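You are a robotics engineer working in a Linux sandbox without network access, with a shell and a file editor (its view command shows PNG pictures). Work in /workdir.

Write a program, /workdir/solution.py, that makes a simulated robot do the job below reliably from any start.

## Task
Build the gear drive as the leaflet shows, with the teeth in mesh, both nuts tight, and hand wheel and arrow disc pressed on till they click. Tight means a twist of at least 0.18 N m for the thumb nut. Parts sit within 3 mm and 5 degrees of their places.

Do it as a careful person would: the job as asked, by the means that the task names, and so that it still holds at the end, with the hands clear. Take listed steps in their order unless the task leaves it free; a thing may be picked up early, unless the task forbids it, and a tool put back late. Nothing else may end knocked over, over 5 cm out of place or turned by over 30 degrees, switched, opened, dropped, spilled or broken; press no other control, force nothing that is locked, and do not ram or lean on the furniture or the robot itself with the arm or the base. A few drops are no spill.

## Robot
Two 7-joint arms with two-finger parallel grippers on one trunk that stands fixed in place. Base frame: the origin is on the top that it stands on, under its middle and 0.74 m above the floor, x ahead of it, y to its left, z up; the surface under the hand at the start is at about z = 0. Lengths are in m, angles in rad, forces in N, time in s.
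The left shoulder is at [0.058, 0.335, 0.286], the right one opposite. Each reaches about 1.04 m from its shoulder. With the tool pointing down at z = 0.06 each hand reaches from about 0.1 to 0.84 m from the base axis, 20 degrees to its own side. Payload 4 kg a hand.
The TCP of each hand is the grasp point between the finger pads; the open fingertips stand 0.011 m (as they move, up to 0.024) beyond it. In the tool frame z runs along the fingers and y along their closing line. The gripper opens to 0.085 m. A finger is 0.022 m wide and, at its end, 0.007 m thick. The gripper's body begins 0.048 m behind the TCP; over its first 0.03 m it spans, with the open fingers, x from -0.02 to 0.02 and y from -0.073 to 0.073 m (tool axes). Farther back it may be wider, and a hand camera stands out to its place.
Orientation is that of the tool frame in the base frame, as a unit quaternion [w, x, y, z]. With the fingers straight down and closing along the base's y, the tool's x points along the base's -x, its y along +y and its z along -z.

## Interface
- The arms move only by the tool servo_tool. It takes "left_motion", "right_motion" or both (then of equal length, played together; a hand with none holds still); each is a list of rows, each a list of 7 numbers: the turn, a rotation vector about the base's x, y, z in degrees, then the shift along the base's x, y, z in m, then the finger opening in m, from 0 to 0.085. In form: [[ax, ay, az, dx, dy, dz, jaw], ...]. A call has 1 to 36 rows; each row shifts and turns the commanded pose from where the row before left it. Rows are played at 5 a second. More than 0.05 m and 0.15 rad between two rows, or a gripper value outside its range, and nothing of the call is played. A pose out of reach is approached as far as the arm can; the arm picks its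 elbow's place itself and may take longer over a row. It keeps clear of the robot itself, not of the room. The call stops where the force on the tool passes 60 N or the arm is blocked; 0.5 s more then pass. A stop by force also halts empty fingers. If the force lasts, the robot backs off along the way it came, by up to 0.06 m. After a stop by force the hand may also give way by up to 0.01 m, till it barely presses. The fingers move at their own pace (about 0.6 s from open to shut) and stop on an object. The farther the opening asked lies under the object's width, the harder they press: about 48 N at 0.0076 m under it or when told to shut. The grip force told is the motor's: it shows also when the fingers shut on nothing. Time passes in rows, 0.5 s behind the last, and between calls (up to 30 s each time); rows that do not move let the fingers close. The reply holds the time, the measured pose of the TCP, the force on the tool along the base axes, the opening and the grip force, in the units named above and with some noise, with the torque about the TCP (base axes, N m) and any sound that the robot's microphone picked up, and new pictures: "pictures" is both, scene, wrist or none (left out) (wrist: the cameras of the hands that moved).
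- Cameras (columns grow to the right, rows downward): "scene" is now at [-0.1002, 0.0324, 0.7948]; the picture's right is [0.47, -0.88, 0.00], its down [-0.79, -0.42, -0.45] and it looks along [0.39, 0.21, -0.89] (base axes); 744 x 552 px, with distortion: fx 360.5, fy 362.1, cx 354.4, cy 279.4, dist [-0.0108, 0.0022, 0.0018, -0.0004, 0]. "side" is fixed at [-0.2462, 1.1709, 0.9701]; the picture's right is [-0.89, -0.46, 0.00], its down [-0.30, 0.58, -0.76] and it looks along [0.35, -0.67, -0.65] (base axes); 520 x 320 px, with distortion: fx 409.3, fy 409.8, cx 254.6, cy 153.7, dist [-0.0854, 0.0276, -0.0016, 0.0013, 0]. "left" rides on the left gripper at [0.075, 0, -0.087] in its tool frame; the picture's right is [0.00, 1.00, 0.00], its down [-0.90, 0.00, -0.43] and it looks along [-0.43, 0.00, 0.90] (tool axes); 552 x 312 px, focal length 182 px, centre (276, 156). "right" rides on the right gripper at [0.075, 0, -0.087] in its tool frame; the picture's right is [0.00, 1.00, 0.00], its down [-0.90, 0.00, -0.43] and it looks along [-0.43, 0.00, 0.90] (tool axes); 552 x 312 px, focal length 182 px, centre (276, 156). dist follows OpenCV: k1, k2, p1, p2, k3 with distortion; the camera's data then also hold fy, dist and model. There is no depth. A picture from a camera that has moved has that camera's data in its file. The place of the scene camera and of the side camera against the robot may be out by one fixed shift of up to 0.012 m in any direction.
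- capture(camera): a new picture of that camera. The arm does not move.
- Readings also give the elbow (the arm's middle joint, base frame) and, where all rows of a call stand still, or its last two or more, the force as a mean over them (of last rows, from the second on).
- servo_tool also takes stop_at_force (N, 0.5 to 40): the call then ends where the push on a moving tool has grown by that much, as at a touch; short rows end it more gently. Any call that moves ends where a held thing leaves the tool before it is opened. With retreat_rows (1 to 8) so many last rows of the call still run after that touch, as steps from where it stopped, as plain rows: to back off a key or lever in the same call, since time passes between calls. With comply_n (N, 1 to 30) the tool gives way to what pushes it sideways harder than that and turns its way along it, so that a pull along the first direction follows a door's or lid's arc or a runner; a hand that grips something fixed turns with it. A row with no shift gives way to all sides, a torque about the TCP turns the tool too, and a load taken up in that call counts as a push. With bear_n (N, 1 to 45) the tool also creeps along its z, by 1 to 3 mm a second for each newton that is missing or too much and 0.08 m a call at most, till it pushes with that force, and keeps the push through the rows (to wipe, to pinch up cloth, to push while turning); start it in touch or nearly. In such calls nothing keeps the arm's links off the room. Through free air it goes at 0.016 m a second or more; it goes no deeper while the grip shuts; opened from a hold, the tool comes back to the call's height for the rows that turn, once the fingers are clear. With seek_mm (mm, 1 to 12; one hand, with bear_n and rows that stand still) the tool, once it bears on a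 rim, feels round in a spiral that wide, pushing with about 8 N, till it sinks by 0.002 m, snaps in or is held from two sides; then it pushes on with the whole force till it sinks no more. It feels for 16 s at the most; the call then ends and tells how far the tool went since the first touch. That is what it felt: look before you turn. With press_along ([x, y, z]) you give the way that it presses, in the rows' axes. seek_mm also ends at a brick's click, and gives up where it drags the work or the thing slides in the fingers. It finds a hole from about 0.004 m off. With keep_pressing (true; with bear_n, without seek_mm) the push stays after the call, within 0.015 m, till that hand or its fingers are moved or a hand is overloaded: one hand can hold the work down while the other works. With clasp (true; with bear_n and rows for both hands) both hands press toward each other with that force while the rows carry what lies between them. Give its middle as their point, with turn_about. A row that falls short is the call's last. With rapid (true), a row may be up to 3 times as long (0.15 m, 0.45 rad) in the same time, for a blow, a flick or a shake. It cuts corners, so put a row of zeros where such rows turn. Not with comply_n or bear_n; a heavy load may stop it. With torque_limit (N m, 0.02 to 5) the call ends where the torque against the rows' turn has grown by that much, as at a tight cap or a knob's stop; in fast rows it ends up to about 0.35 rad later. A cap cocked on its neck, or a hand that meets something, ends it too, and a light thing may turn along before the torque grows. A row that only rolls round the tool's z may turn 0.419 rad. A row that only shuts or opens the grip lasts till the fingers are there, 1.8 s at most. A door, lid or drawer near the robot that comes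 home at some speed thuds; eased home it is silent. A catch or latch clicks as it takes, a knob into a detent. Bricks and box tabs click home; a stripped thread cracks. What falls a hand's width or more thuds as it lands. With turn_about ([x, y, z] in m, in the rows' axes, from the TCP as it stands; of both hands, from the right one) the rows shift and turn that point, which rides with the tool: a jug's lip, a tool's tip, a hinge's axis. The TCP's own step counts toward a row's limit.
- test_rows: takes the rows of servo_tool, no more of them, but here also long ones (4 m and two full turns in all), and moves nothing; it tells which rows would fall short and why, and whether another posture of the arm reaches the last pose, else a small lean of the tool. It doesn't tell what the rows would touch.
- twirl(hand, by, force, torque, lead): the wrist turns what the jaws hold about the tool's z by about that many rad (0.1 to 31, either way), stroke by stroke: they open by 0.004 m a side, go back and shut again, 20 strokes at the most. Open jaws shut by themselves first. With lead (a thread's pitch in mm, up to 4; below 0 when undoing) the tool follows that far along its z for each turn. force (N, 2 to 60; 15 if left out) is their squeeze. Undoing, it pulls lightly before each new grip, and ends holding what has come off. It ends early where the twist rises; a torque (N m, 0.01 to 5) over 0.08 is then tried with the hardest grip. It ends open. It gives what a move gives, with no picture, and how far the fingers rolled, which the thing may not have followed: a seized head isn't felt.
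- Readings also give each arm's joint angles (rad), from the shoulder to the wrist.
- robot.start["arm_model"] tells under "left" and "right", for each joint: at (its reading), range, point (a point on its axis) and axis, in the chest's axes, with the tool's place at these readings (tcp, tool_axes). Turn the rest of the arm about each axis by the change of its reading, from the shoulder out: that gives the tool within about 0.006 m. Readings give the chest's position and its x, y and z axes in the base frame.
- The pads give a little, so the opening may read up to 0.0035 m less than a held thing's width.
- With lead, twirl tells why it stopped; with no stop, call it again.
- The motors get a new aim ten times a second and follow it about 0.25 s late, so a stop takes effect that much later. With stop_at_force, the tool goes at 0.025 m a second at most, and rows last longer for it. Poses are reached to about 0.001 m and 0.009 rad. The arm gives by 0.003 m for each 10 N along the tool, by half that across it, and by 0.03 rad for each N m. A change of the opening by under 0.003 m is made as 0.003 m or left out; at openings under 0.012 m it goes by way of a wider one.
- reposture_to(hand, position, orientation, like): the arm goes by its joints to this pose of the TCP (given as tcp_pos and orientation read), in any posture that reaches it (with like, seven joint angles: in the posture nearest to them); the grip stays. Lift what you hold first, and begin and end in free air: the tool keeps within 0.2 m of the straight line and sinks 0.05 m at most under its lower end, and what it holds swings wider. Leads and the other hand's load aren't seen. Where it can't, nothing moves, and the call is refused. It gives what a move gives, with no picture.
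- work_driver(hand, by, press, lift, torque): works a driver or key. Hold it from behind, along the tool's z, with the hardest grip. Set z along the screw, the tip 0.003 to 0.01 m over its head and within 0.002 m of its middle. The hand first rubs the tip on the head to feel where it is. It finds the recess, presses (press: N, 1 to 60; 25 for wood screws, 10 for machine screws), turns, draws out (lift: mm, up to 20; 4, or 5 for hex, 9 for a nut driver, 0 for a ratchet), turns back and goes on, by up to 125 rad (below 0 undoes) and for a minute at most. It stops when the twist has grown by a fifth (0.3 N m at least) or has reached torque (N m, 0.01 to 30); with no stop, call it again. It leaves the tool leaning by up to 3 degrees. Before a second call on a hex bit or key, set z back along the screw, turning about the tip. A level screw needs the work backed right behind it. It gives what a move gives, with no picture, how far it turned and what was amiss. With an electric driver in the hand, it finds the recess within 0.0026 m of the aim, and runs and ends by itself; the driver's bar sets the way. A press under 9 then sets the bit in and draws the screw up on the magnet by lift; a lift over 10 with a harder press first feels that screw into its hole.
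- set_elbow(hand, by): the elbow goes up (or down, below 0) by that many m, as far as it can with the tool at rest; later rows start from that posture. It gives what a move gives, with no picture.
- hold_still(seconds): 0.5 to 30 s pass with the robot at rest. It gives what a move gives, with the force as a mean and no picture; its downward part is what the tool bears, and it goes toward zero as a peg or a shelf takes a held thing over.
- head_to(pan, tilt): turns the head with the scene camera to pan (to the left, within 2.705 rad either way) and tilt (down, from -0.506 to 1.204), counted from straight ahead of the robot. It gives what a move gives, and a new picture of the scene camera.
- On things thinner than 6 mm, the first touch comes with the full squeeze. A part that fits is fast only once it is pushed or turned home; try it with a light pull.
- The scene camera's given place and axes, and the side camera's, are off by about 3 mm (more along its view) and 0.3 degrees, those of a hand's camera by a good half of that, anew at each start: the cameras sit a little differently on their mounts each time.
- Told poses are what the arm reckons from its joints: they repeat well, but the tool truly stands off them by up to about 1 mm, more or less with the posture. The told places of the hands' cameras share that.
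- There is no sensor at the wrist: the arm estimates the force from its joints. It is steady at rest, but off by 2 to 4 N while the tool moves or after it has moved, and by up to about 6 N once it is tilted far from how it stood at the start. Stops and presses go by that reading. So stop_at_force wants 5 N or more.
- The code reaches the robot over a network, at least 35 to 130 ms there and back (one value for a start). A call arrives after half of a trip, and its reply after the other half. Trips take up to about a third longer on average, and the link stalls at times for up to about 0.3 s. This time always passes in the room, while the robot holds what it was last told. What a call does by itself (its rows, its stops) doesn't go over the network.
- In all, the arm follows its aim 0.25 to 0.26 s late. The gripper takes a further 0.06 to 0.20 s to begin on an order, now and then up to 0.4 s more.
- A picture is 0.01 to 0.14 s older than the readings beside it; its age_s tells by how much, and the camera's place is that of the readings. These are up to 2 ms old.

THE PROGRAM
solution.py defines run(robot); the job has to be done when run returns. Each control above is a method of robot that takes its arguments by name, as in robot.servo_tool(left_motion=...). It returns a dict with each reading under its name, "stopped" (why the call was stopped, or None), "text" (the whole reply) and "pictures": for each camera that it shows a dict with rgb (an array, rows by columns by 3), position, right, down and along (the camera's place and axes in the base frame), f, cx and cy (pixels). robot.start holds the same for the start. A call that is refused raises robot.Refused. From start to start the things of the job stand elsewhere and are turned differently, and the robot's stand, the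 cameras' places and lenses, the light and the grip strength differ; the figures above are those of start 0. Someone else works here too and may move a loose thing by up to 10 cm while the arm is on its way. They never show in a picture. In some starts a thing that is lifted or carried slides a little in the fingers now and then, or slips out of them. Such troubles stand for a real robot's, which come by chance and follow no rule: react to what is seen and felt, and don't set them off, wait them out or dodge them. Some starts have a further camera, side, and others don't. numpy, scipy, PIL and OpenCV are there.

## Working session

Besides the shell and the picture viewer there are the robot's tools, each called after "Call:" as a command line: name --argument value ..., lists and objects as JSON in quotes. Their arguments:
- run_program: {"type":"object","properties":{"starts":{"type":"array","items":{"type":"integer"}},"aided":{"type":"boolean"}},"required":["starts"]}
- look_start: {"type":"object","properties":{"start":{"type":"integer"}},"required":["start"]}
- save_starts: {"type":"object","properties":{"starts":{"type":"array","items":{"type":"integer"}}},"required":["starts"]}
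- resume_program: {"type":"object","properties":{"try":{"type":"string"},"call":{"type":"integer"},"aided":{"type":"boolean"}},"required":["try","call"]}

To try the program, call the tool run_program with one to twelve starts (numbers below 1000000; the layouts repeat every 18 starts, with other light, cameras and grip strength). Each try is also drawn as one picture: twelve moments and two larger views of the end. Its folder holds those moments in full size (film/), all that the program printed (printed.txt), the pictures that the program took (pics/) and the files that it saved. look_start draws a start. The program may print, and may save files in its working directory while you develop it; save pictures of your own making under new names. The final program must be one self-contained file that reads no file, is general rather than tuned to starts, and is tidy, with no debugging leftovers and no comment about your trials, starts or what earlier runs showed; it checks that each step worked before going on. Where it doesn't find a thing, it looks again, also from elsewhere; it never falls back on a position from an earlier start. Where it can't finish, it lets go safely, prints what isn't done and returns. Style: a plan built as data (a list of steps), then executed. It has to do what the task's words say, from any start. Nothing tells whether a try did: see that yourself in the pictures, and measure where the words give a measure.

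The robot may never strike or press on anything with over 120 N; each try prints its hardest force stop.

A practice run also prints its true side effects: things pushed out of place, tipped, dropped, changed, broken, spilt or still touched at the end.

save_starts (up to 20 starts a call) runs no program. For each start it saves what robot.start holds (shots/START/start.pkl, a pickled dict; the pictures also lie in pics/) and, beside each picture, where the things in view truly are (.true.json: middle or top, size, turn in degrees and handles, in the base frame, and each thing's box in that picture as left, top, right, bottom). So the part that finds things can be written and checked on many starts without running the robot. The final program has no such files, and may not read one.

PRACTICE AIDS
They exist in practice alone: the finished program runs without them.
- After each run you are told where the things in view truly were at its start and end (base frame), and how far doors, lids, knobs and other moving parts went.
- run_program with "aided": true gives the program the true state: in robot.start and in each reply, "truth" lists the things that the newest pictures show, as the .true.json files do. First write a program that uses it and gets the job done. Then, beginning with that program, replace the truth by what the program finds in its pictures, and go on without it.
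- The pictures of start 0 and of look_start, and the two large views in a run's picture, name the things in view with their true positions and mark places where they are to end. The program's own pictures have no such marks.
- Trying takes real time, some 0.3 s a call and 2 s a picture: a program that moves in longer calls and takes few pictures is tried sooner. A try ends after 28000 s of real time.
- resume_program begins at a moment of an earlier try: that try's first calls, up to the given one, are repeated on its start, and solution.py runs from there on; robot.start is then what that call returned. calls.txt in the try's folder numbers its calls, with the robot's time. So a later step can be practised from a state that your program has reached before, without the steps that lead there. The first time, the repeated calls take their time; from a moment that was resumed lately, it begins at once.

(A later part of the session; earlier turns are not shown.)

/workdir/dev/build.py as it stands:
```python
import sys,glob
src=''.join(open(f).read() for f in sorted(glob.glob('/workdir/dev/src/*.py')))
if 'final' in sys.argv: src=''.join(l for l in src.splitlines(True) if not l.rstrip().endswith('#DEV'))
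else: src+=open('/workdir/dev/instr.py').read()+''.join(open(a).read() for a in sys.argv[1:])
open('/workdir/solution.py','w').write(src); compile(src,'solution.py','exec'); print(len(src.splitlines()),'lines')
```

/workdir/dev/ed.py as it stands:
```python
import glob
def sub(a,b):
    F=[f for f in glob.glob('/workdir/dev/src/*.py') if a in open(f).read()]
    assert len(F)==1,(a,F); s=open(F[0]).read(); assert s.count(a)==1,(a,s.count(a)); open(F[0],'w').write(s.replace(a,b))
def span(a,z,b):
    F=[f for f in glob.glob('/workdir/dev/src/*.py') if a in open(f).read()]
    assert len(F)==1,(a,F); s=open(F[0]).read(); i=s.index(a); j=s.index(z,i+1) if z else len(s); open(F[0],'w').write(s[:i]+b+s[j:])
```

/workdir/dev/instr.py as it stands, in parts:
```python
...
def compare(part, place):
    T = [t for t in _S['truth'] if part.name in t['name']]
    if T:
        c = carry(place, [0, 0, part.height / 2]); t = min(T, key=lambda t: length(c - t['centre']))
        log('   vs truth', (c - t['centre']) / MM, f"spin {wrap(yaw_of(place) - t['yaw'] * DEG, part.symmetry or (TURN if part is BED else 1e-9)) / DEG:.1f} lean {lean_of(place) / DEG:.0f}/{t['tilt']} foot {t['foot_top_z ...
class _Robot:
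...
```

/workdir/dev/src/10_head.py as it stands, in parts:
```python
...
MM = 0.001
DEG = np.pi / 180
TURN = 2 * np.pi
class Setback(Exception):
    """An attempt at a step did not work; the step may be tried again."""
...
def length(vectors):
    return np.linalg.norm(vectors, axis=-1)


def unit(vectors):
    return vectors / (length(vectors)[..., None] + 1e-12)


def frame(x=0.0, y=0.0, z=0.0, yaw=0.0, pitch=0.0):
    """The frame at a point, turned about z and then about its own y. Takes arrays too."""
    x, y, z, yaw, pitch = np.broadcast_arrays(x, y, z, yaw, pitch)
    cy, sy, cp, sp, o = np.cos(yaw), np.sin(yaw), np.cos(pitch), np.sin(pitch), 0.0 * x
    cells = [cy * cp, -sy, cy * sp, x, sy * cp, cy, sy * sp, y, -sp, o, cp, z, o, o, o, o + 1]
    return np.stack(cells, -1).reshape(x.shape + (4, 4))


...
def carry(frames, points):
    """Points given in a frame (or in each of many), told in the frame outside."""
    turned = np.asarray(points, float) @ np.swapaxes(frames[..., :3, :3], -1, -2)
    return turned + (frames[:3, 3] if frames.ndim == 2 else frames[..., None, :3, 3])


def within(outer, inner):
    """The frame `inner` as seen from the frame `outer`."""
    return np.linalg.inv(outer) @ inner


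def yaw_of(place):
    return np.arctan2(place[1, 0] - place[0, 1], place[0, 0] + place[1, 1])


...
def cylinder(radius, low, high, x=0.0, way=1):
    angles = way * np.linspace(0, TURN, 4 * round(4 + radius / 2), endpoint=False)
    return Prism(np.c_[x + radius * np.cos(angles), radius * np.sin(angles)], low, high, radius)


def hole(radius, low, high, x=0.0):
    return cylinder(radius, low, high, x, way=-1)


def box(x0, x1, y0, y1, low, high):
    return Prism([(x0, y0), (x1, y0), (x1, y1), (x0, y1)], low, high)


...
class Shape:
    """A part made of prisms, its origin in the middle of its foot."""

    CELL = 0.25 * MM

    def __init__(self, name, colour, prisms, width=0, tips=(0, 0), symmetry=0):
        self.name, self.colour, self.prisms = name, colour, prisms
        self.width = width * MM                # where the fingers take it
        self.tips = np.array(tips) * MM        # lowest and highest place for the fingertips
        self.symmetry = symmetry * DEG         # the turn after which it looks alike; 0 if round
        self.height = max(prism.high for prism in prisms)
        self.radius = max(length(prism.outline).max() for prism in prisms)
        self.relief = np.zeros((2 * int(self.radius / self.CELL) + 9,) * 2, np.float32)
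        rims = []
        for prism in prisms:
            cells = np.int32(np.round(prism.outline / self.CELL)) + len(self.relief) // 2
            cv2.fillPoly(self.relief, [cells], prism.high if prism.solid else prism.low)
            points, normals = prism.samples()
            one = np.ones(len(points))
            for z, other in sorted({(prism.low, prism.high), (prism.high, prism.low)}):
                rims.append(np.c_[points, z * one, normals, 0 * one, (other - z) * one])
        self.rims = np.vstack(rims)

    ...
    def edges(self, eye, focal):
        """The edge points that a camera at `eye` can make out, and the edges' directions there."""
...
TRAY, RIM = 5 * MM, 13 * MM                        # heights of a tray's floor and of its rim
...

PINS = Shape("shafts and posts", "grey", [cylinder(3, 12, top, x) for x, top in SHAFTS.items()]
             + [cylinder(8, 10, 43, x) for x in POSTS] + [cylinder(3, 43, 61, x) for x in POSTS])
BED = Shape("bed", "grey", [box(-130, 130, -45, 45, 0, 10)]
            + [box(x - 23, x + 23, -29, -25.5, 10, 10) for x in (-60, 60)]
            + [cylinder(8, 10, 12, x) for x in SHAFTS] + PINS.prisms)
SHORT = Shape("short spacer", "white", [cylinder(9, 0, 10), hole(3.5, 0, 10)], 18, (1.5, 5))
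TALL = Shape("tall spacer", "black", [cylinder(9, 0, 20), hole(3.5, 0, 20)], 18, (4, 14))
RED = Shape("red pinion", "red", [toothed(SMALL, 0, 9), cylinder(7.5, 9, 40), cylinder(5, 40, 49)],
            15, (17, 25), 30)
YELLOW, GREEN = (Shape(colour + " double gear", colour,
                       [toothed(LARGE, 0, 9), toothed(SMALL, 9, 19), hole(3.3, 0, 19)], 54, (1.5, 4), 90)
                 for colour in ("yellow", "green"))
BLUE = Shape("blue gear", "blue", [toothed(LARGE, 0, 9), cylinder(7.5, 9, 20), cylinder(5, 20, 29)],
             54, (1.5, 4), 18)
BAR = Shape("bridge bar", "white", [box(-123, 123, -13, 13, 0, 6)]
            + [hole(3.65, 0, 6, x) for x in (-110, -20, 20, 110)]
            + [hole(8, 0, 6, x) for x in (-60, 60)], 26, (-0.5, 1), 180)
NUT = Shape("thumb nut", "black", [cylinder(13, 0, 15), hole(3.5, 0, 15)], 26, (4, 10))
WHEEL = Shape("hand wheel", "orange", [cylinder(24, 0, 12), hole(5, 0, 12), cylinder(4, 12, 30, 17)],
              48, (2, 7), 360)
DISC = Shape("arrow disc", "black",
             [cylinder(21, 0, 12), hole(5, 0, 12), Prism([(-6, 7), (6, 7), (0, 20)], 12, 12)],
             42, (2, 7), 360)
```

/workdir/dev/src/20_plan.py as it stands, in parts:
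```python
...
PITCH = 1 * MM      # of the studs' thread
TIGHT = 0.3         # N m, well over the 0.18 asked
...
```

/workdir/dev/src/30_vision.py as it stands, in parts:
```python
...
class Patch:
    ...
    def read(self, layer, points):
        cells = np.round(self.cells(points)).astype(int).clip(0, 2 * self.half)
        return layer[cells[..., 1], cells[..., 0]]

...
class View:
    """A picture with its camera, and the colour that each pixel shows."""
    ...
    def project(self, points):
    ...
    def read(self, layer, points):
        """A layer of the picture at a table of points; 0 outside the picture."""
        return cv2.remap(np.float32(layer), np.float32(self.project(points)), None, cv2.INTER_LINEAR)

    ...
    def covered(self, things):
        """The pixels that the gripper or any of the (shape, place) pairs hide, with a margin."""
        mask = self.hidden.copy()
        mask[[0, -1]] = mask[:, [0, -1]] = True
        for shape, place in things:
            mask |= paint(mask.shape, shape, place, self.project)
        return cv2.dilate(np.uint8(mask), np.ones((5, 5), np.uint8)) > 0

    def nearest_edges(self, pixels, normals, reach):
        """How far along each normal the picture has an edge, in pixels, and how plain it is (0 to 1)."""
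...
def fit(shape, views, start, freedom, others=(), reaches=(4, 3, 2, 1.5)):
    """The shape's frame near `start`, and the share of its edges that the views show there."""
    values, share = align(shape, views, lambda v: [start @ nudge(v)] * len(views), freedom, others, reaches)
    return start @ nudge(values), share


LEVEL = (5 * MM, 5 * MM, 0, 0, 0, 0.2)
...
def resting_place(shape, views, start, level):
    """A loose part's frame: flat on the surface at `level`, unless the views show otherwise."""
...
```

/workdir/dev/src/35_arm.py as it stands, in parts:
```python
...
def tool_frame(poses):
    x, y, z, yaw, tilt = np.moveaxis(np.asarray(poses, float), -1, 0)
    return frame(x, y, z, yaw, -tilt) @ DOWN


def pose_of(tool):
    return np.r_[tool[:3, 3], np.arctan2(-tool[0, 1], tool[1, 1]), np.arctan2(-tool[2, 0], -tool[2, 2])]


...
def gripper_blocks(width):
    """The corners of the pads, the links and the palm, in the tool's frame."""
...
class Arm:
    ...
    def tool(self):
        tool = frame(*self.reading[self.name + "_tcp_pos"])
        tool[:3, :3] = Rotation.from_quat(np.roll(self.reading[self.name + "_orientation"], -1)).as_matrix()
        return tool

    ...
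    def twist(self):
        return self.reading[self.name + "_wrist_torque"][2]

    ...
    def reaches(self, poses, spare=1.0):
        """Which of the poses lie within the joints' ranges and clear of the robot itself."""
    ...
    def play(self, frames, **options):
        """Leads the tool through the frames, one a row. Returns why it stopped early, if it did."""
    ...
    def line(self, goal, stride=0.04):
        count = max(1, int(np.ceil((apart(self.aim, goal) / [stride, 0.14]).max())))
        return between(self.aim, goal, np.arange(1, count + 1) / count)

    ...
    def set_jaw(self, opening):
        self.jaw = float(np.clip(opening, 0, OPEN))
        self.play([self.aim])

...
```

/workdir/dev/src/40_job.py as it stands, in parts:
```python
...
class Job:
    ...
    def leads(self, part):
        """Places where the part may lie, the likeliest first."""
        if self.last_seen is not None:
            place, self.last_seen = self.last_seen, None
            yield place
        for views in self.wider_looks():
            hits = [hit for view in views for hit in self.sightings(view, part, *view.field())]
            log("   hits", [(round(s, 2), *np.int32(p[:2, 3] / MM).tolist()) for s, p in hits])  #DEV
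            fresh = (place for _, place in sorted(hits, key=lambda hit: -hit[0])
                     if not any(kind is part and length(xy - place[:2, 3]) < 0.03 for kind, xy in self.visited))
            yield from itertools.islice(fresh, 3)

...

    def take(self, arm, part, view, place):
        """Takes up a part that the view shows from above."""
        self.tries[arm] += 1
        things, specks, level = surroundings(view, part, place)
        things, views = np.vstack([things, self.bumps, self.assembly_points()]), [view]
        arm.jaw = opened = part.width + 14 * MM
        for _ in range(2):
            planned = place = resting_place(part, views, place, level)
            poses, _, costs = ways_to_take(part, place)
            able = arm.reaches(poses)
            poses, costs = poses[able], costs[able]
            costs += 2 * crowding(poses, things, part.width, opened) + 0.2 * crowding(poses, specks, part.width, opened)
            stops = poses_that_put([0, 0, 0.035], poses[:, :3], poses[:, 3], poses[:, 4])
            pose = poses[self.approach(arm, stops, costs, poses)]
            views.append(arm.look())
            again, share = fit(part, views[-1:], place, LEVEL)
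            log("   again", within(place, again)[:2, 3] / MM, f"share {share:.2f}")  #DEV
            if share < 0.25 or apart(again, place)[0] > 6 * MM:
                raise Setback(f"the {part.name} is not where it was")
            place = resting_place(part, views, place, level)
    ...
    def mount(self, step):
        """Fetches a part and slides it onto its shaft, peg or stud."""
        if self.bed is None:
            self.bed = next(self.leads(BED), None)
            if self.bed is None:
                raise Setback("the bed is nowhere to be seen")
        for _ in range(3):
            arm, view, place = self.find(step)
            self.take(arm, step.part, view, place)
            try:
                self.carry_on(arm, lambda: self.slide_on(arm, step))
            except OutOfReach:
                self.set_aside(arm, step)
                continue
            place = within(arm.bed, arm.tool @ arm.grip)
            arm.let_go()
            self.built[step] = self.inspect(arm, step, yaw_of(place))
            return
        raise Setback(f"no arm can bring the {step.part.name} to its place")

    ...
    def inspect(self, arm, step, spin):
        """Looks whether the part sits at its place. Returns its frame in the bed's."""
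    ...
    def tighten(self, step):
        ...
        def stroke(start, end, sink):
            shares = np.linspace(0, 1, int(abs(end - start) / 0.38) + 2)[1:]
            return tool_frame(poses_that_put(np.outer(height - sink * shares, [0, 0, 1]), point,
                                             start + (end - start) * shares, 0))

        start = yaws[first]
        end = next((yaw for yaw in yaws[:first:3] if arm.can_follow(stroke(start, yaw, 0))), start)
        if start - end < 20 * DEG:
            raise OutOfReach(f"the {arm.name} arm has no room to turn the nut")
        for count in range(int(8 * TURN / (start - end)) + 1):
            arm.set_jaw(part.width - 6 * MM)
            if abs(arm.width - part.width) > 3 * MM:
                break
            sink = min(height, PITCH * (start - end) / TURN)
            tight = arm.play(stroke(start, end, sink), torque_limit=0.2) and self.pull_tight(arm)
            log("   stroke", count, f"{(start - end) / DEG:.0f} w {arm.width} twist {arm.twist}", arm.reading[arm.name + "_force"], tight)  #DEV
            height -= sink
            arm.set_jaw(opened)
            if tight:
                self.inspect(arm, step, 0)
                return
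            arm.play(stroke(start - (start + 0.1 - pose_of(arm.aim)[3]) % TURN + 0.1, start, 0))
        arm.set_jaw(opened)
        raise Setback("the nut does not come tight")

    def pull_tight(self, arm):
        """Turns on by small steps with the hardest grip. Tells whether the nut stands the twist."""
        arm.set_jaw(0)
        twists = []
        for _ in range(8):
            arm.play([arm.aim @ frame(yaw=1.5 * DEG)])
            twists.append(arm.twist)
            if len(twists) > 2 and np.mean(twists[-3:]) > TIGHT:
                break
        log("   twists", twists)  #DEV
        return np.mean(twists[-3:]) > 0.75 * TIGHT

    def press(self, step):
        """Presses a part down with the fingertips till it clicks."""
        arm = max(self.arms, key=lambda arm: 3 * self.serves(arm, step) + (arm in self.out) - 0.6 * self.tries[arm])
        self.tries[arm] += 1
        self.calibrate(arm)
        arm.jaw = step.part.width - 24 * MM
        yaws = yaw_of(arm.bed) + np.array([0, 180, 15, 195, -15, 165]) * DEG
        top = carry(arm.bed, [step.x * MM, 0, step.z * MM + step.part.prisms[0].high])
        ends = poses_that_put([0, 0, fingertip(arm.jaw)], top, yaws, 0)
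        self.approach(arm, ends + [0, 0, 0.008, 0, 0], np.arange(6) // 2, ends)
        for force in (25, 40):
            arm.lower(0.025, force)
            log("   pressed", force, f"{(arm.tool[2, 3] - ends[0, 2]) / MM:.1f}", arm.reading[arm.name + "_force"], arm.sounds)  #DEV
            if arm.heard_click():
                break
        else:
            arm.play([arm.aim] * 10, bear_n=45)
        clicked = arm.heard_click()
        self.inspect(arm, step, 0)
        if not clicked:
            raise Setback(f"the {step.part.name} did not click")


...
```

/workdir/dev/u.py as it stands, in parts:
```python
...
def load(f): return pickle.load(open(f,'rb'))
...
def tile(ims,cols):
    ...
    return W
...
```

```bash
cd /workdir && cat > dev/rv.py <<'E'
import sys,glob,pickle
sys.path.insert(0,'/workdir/dev')
from u import tile
exec(''.join(open(f).read() for f in sorted(glob.glob('/workdir/dev/src/*.py'))))
np.set_printoptions(precision=2, suppress=True, linewidth=200)
VERB=False
def log(*a):
    if VERB: print(*a)
def compare(*a): pass
PARTS={s.name:s for s in (BED,SHORT,TALL,RED,YELLOW,GREEN,BLUE,BAR,NUT,WHEEL,DISC)}
def rundir(run): return glob.glob(f'/workdir/runs/{run}*')[0]
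def rv(run,n):
    d=pickle.load(open(f'{rundir(run)}/v{n:03d}.pkl','rb'))
    v=View(d['pic'],d.get('corr',np.eye(4))); v.d=d; v.raw=d['pic']['rgb']
    if d['arm']:
        v.tool=d['tool']; m=np.zeros(v.hidden.shape,np.uint8)
        for b in gripper_blocks(d['width']): cv2.fillConvexPoly(m,cv2.convexHull(np.int32(v.project(carry(v.tool,b)).round())),1)
        v.hidden=m>0
    return v
def truth(v,part): return [frame(*t['centre'][:2],t['foot_top_z'][0],t['yaw']*DEG) for t in v.d['truth'] if part.name in t['name']]
def overlay(v,shape,place,size=300,others=(),pad=10):
    P,W=shape.edges(carry(np.linalg.inv(place),v.eye),v.focal[0]); P=carry(place,P); q=v.project(P)
    ok=v.read(~v.covered(others),P[None])[0]>0.9
    qq=q[ok] if ok.sum()>3 else q
    c=(qq.min(0)+qq.max(0))/2; r=(qq.max(0)-qq.min(0)).max()/2+pad; s=size/2/r
    im=cv2.warpAffine(np.uint8(255*(v.raw[...,::-1]/255)**0.7),np.array([[s,0,size/2-s*c[0]],[0,s,size/2-s*c[1]]]),(size,size),flags=cv2.INTER_CUBIC)
    for a in q[ok]: cv2.circle(im,tuple(np.int32(((a-c)*s+size/2)*16)),14,(255,0,255),-1,cv2.LINE_AA,4)
    return im
E
cat > tmp/c.py <<'E'
exec(open('/workdir/dev/rv.py').read())
ims=[]
for part,ns in ((SHORT,(9,10,44,45)),(TALL,(14,15,24,25)),(NUT,(64,65,72,73))):
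    for n in ns:
        v=rv('009',n); T=min(truth(v,part),key=lambda t:length(t[:2,3]-v.tool[:2,3]))
        p,s=fit(part,[v],T,LEVEL); ims.append(overlay(v,part,p,300,pad=5))
cv2.imwrite('tmp/o.png',tile(ims,4))
E
python tmp/c.py
```

```text
(no output)
```

View /workdir/tmp/o.png

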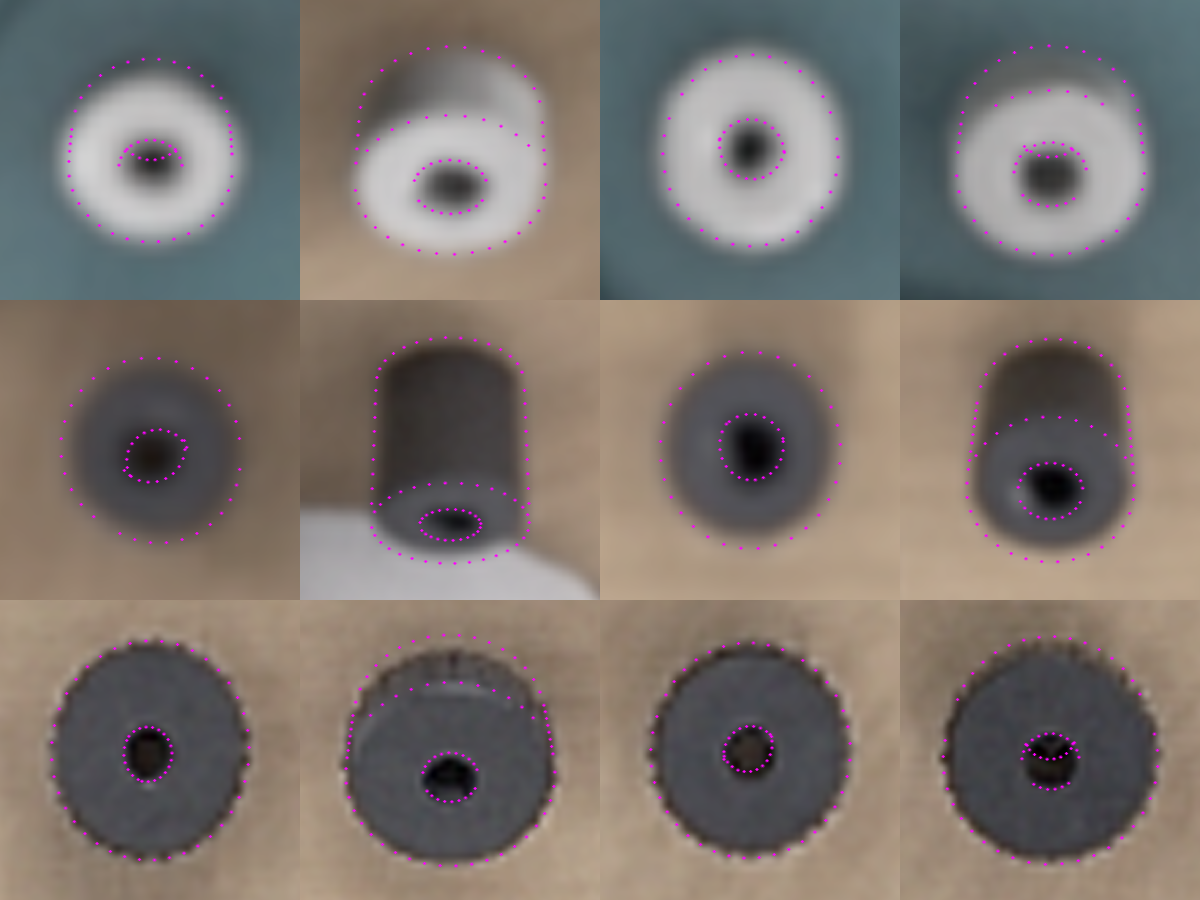

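```bash
cd /workdir && cat > tmp/c.py <<'E'
exec(open('/workdir/dev/rv.py').read())
import collections
sets={SHORT:(9,10,44,45),TALL:(14,15,24,25),NUT:(64,65,72,73),RED:(34,35),YELLOW:(39,40),GREEN:(49,50),BLUE:(54,55),BAR:(59,60),WHEEL:(79,80,83,84,91,92,95,96),DISC:(117,118),BED:(4,5,6,7,8,29,30,31,32,33)}
for part,ns in sets.items():
    R=collections.defaultdict(list)
    for n in ns:
        v=rv('009',n); T=min(truth(v,part),key=lambda t:length(t[:2,3]-v.tool[:2,3]))
        p,s=fit(part,[v],T,LEVEL)
        P,W=part.edges(carry(np.linalg.inv(p),v.eye),v.focal[0])
        ok=v.read(~v.covered([]),carry(p,P)[None])[0]>0.9; P,W=P[ok],W[ok]
        q=v.project(carry(p,P)); al=v.project(carry(p,P+1e-4*W))-q; N=unit(al)[:,::-1]*[1,-1]
        off,pl=v.nearest_edges(q,N,2)
        sil=W[:,2]>0.5
        out=np.cross(W,[0,0,1]); c=P*[1,1,0]
        if part is BED: c[:,0]-=np.array([-110,-60,-20,20,60,110])[np.abs(P[:,:1]/MM-[-110,-60,-20,20,60,110]).argmin(1)]*MM
        out[sil]=unit(c[sil])
        rr=((v.project(carry(p,P+MM*out))-q)*N).sum(1); rz=((v.project(carry(p,P+[0,0,MM]))-q)*N).sum(1)
        for i in range(len(P)):
            r=round(length(c[i])/MM,1)
            if part in (RED,YELLOW,GREEN,BLUE) and r>10: r='T'
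            if part is BED and r>9: r='L' if abs(P[i,1])<0.03 and abs(P[i,0])<0.1 else 'X' if abs(out[i,0])>0.5 else 'Y'
            if part is BAR: r='X' if abs(P[i,0])>0.122 else 'Y' if abs(P[i,1])>0.012 else 'h8' if 0.05<abs(P[i,0])<0.07 else 'h'
            if part is DISC and 5.1<r<20.5: r='A'
            R[(str(r),'sil' if sil[i] else str(round(P[i,2]/MM,1)))].append((rr[i],rz[i],off[i],pl[i]))
    print(part.name)
    M=collections.defaultdict(list)
    for k,a in R.items():
        try: kk=(str(round(float(k[0]))),k[1])
        except: kk=k
        M[kk]+=a
    for k,a in sorted(M.items()):
        a=np.array(a); x=np.zeros(2)
        for t in (1,.7,.5,.4,.4):
            w=a[:,3]/(1+((a[:,2]-a[:,:2]@x)/t)**2); A=a[:,:2].T*w; x=np.linalg.solve(A@a[:,:2]+0.3*np.eye(2),A@a[:,2])
        print('   ',k,len(a),f'plain {a[:,3].mean():.2f} dr {x[0]:.2f} dz {x[1]:.2f} w {w.mean():.2f}')
E
python tmp/c.py
```

```text
short spacer
    ('4', '0.0') 28 plain 1.00 dr 0.56 dz -0.06 w 0.56
    ('4', '10.0') 62 plain 1.00 dr 0.45 dz 0.26 w 0.79
    ('9', '0.0') 57 plain 0.78 dr -0.02 dz 0.75 w 0.42
    ('9', '10.0') 89 plain 1.00 dr 0.02 dz -0.22 w 0.80
    ('9', 'sil') 24 plain 0.94 dr -0.01 dz -0.00 w 0.67
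tall spacer
    ('4', '0.0') 29 plain 0.92 dr 0.16 dz 0.12 w 0.54
    ('4', '20.0') 64 plain 0.94 dr 0.46 dz -0.46 w 0.58
    ('9', '0.0') 40 plain 0.98 dr -0.12 dz 0.72 w 0.80
    ('9', '20.0') 114 plain 0.86 dr -0.38 dz -0.98 w 0.60
    ('9', 'sil') 36 plain 0.99 dr -0.40 dz 0.00 w 0.88
thumb nut
    ('13', '0.0') 44 plain 1.00 dr -0.29 dz 2.63 w 0.60
    ('13', '15.0') 128 plain 0.95 dr 0.01 dz -0.55 w 0.82
    ('13', 'sil') 14 plain 1.00 dr 0.41 dz 0.00 w 0.91
    ('4', '0.0') 40 plain 0.88 dr 0.04 dz 0.45 w 0.56
    ('4', '15.0') 56 plain 0.99 dr 0.28 dz 0.70 w 0.82
red pinion
    ('5', '40.0') 22 plain 0.54 dr 0.66 dz -1.02 w 0.17
    ('5', '49.0') 33 plain 0.85 dr -0.89 dz 0.22 w 0.25
    ('5', 'sil') 8 plain 0.94 dr -0.56 dz -0.00 w 0.58
    ('8', '40.0') 42 plain 0.82 dr -0.12 dz -1.36 w 0.51
    ('8', '9.0') 28 plain 0.56 dr 0.06 dz 0.09 w 0.39
    ('8', 'sil') 30 plain 0.84 dr -0.30 dz 0.00 w 0.54
    ('T', '0.0') 92 plain 0.96 dr -0.16 dz -0.10 w 0.70
    ('T', '9.0') 138 plain 0.99 dr -0.02 dz -0.07 w 0.76
yellow double gear
    ('3', '0.0') 12 plain 1.00 dr -0.77 dz 0.23 w 0.27
    ('3', '19.0') 33 plain 1.00 dr 0.12 dz -0.00 w 0.94
    ('T', '0.0') 130 plain 0.95 dr -0.06 dz -0.43 w 0.66
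    ('T', '19.0') 189 plain 0.97 dr -0.03 dz -0.07 w 0.78
    ('T', '9.0') 384 plain 0.98 dr -0.02 dz 0.08 w 0.76
green double gear
    ('3', '0.0') 13 plain 1.00 dr -0.73 dz 0.25 w 0.36
    ('3', '19.0') 33 plain 1.00 dr 0.13 dz -0.01 w 0.93
    ('T', '0.0') 125 plain 0.87 dr -0.19 dz -0.33 w 0.60
    ('T', '19.0') 187 plain 0.83 dr -0.08 dz -0.15 w 0.66
    ('T', '9.0') 395 plain 0.77 dr -0.05 dz 0.01 w 0.57
blue gear
    ('5', '20.0') 22 plain 0.75 dr -0.17 dz -0.15 w 0.20
    ('5', '29.0') 33 plain 0.70 dr -0.53 dz -0.43 w 0.30
    ('5', 'sil') 8 plain 0.74 dr 0.56 dz -0.00 w 0.31
    ('8', '20.0') 37 plain 0.84 dr 0.15 dz -0.67 w 0.62
    ('8', '9.0') 29 plain 0.82 dr 0.01 dz 0.05 w 0.54
    ('8', 'sil') 10 plain 0.74 dr -0.05 dz 0.00 w 0.38
    ('T', '0.0') 128 plain 0.93 dr -0.19 dz -0.22 w 0.66
    ('T', '9.0') 311 plain 0.95 dr 0.01 dz -0.11 w 0.79
bridge bar
    ('X', '6.0') 36 plain 1.00 dr 0.17 dz 0.38 w 0.94
    ('Y', '0.0') 44 plain 1.00 dr 0.18 dz -0.00 w 0.93
    ('Y', '6.0') 130 plain 1.00 dr 0.14 dz -0.08 w 0.91
    ('h', '0.0') 85 plain 0.95 dr -0.10 dz 0.75 w 0.61
    ('h', '6.0') 94 plain 1.00 dr 0.15 dz 0.34 w 0.86
    ('h8', '0.0') 71 plain 0.99 dr -0.25 dz 0.39 w 0.61
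    ('h8', '6.0') 60 plain 1.00 dr -0.13 dz 0.30 w 0.83
hand wheel
    ('13', '12.0') 30 plain 1.00 dr 0.08 dz 0.74 w 0.74
    ('13', '30.0') 12 plain 0.89 dr 0.44 dz -0.82 w 0.62
    ('13', 'sil') 16 plain 1.00 dr -0.38 dz 0.00 w 0.91
    ('14', '12.0') 11 plain 1.00 dr -0.04 dz 0.21 w 0.83
    ('14', '30.0') 9 plain 0.72 dr 0.16 dz -0.17 w 0.60
    ('14', 'sil') 16 plain 1.00 dr -0.07 dz -0.00 w 0.93
    ('15', '12.0') 11 plain 1.00 dr -0.01 dz 0.42 w 0.81
    ('15', '30.0') 9 plain 0.68 dr 0.03 dz -0.15 w 0.55
    ('16', '12.0') 8 plain 1.00 dr 0.04 dz 0.46 w 0.81
    ('16', '30.0') 12 plain 0.77 dr -0.02 dz -0.14 w 0.57
    ('17', '12.0') 7 plain 1.00 dr 0.11 dz 0.39 w 0.70
    ('17', '30.0') 13 plain 0.77 dr 0.00 dz -0.14 w 0.60
    ('18', '12.0') 7 plain 1.00 dr 0.10 dz 0.36 w 0.75
    ('18', '30.0') 13 plain 0.76 dr 0.00 dz -0.10 w 0.57
    ('19', '12.0') 5 plain 1.00 dr 0.13 dz 0.30 w 0.89
    ('19', '30.0') 15 plain 0.92 dr 0.28 dz -0.67 w 0.67
    ('20', '12.0') 8 plain 1.00 dr -0.11 dz -0.08 w 0.81
    ('20', '30.0') 30 plain 0.97 dr 0.19 dz -0.58 w 0.69
    ('20', 'sil') 8 plain 1.00 dr -0.09 dz 0.00 w 0.93
    ('21', '12.0') 2 plain 1.00 dr 0.11 dz -0.01 w 0.96
    ('21', '30.0') 30 plain 1.00 dr -0.01 dz -0.31 w 0.75
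    ('21', 'sil') 24 plain 1.00 dr 0.21 dz -0.00 w 0.79
    ('24', '0.0') 208 plain 0.81 dr -0.29 dz 0.45 w 0.58
    ('24', '12.0') 909 plain 0.97 dr -0.10 dz -0.45 w 0.71
    ('24', 'sil') 40 plain 0.96 dr -0.17 dz 0.00 w 0.63
    ('5', '0.0') 90 plain 0.94 dr 0.12 dz 1.02 w 0.64
    ('5', '12.0') 111 plain 1.00 dr 0.30 dz -0.28 w 0.74
arrow disc
    ('21', '0.0') 46 plain 0.90 dr -0.40 dz 1.59 w 0.70
    ('21', '12.0') 204 plain 0.83 dr -0.05 dz -0.55 w 0.65
    ('21', 'sil') 10 plain 0.46 dr -0.28 dz -0.00 w 0.22
    ('5', '0.0') 25 plain 0.77 dr 0.04 dz 0.02 w 0.31
    ('5', '12.0') 27 plain 1.00 dr 0.32 dz 0.00 w 0.54
    ('A', '12.0') 46 plain 1.00 dr 0.42 dz 0.61 w 0.69
bed
    ('3', '12.0') 477 plain 0.71 dr -0.32 dz -0.42 w 0.41
    ('3', '35.5') 209 plain 0.70 dr -0.56 dz -1.31 w 0.34
    ('3', '43.0') 238 plain 0.75 dr -0.26 dz -0.50 w 0.36
    ('3', '45.5') 219 plain 0.67 dr -0.26 dz -0.33 w 0.30
    ('3', '52.0') 438 plain 0.77 dr -0.40 dz -0.51 w 0.34
    ('3', '61.0') 422 plain 0.70 dr -0.34 dz -0.44 w 0.30
    ('3', 'sil') 1544 plain 0.75 dr -0.21 dz -0.00 w 0.42
    ('8', '10.0') 919 plain 0.81 dr -0.10 dz 0.63 w 0.46
    ('8', '12.0') 507 plain 0.75 dr -0.12 dz -0.49 w 0.41
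    ('8', '43.0') 508 plain 0.79 dr -0.13 dz -0.80 w 0.37
    ('8', 'sil') 640 plain 0.66 dr -0.19 dz 0.00 w 0.44
    ('L', '10.0') 800 plain 0.95 dr 0.81 dz 0.16 w 0.52
    ('X', '10.0') 422 plain 0.74 dr -0.62 dz 0.25 w 0.32
    ('Y', '0.0') 360 plain 0.71 dr -0.64 dz -0.11 w 0.39
    ('Y', '10.0') 540 plain 0.70 dr 0.05 dz -1.27 w 0.47
```

```bash
cd /workdir && cat > tmp/e1.py <<'E'
import sys; sys.path.insert(0,'dev')
from ed import *
sub('''    CELL = 0.25 * MM

''','''    CELL, BEVEL = 0.25 * MM, 0.6 * MM

''')
sub('''                rims.append(np.c_[points, z * one, normals, 0 * one, (other - z) * one])
''','''                inset = np.sign(other - z) * self.BEVEL if prism.solid and prism.radius else 0
                rims.append(np.c_[points, (z + inset) * one, normals, 0 * one, (other - z) * one])
''')
sub('[box(-130, 130, -45, 45, 0, 10)]','[box(-129.5, 129.5, -44.6, 44.6, 0, 9.5)]')
sub('box(x - 23, x + 23, -29, -25.5, 10, 10)','box(x - 23.5, x + 23.5, -29.7, -24.8, 10, 10)')
sub('[cylinder(3, 12, top, x) for','[cylinder(2.8, 12, top, x) for')
sub('[cylinder(3, 43, 61, x) for','[cylinder(2.8, 43, 61, x) for')
sub('[cylinder(9, 0, 10), hole(3.5, 0, 10)]','[cylinder(9, 0, 10), hole(3.1, 0, 10)]')
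sub('[cylinder(9, 0, 20), hole(3.5, 0, 20)]','[cylinder(8.8, 0, 20), hole(3.1, 0, 20)]')
sub('[cylinder(13, 0, 15), hole(3.5, 0, 15)]','[cylinder(13, 2, 15), hole(3.2, 0, 15)]')
sub('[cylinder(24, 0, 12), hole(5, 0, 12),','[cylinder(24, 0, 12), hole(4.7, 0, 12),')
sub('[cylinder(21, 0, 12), hole(5, 0, 12),','[cylinder(21, 0, 12), hole(4.7, 0, 12),')
sub('cylinder(5, 40, 49)','cylinder(4.5, 40, 49)')
sub('cylinder(5, 20, 29)','cylinder(4.5, 20, 29)')
sub('''    return np.r_[tool[:3, 3], np.arctan2(-tool[0, 1], tool[1, 1]), np.arctan2(-tool[2, 0], -tool[2, 2])]
''','''    yaw, tilt = np.arctan2(-tool[..., 0, 1], tool[..., 1, 1]), np.arctan2(-tool[..., 2, 0], -tool[..., 2, 2])
    return np.concatenate([tool[..., :3, 3], np.stack([yaw, tilt], -1)], -1)
''')
sub('''    def take(self, arm, part, view, place):
        """Takes up a part that the view shows from above."""
        self.tries[arm] += 1
''','''    def awkwardness(self, arm, step, place, poses):
        """For each way to take the part, how badly it suits the way in which the part has to go on."""
        holds, spins, costs = within(place, tool_frame(poses)), self.spins(step), []
        for spin in spins[::1 + len(spins) // 30]:
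            ends = pose_of(self.bed @ frame(step.x * MM, 0, step.entry * MM, spin) @ holds)
            costs.append(np.where(arm.reaches(ends, 1.3), 4 * np.sin(ends[:, 3] - yaw_of(self.bed)) ** 2, 5))
        return np.min(costs, 0)

    def take(self, arm, step, view, place):
        """Takes up a part that the view shows from above."""
        part = step.part
        self.tries[arm] += 1
''')
sub('''            poses, costs = poses[able], costs[able]
''','''            poses, costs = poses[able], costs[able] + self.awkwardness(arm, step, place, poses[able])
''')
sub('self.take(arm, step.part, view, place)','self.take(arm, step, view, place)')
span('''            sink = min(height, PITCH''','''    def press(self''','''            sink = min(height, PITCH * (start - end) / TURN)
            tight = arm.play(stroke(start, end, sink), torque_limit=0.2) and self.pull_tight(arm, opened)
            log("   stroke", count, f"{(start - end) / DEG:.0f} w {arm.width} twist {arm.twist}", arm.reading[arm.name + "_force"], tight)  #DEV
            if tight:
                self.inspect(arm, step, 0)
                return
            arm.set_jaw(opened)
            turned = (start - pose_of(arm.aim)[3] + 0.1) % TURN - 0.1
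            height = max(0, height - PITCH * turned / TURN)
            arm.play([*arm.line(stroke(start - turned, start - turned, 0)[0]), *stroke(start - turned, start, 0)])
        arm.set_jaw(opened)
        raise Setback("the nut does not come tight")

    def pull_tight(self, arm, opened):
        """Turns on by small steps with the hardest grip and lets go. Tells whether the nut stood the twist."""
        arm.set_jaw(0)
        twists = [0, 0]
        while len(twists) < 14 and np.mean(twists[-3:]) < 1.5 * TIGHT:
            arm.play([arm.aim @ frame(yaw=1.5 * DEG)])
            twists.append(arm.twist)
        arm.set_jaw(opened)
        log("   twists", twists, "released", arm.twist)  #DEV
        return np.mean(twists[-3:]) - arm.twist / 2 > 0.75 * TIGHT

''')
sub('''            log("   hits", [(round(s, 2), *np.int32(p[:2, 3] / MM).tolist()) for s, p in hits])  #DEV''','''            log("   hits", [(round(s, 2), *np.int32(p[:2, 3] / MM).tolist()) for s, p in sorted(hits, key=lambda h: -h[0])[:5]])  #DEV''')
E
python tmp/e1.py && python dev/build.py && cat > tmp/c2.py <<'E'
exec(open('/workdir/dev/rv.py').read())
VERB=True
for part,ns,lv in ((SHORT,(9,10),0),(SHORT,(44,45),TRAY),(TALL,(14,15),0),(TALL,(24,25),0),(NUT,(64,65),0),(NUT,(72,73),0),(DISC,(117,118),TRAY)):
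    vs=[rv('009',n) for n in ns]; v=vs[-1]; T=min(truth(v,part),key=lambda t:length(t[:2,3]-v.tool[:2,3]))
    print(part.name,end=' '); resting_place(part,vs,T,lv)
E
python tmp/c2.py
```

```text
1366 lines
short spacer    resting level 0 flat 0.86 free 0.85 lean 1.1 [ 0.14 -0.08 -0.02]
short spacer    resting level 0.005 flat 0.80 free 0.85 lean 2.9 [0.23 0.41 0.53]
tall spacer    resting level 0 flat 0.64 free 0.70 lean 2.5 [-0.69  0.29 -0.24]
tall spacer    resting level 0 flat 0.73 free 0.79 lean 2.5 [-0.5  -0.09  0.17]
thumb nut    resting level 0 flat 0.82 free 0.83 lean 1.1 [-0.15  0.2   0.3 ]
thumb nut    resting level 0 flat 0.76 free 0.85 lean 4.6 [-0.52  0.28  1.38]
arrow disc    resting level 0.005 flat 0.59 free 0.63 lean 2.0 [ 0.35 -0.17 -0.79]
```

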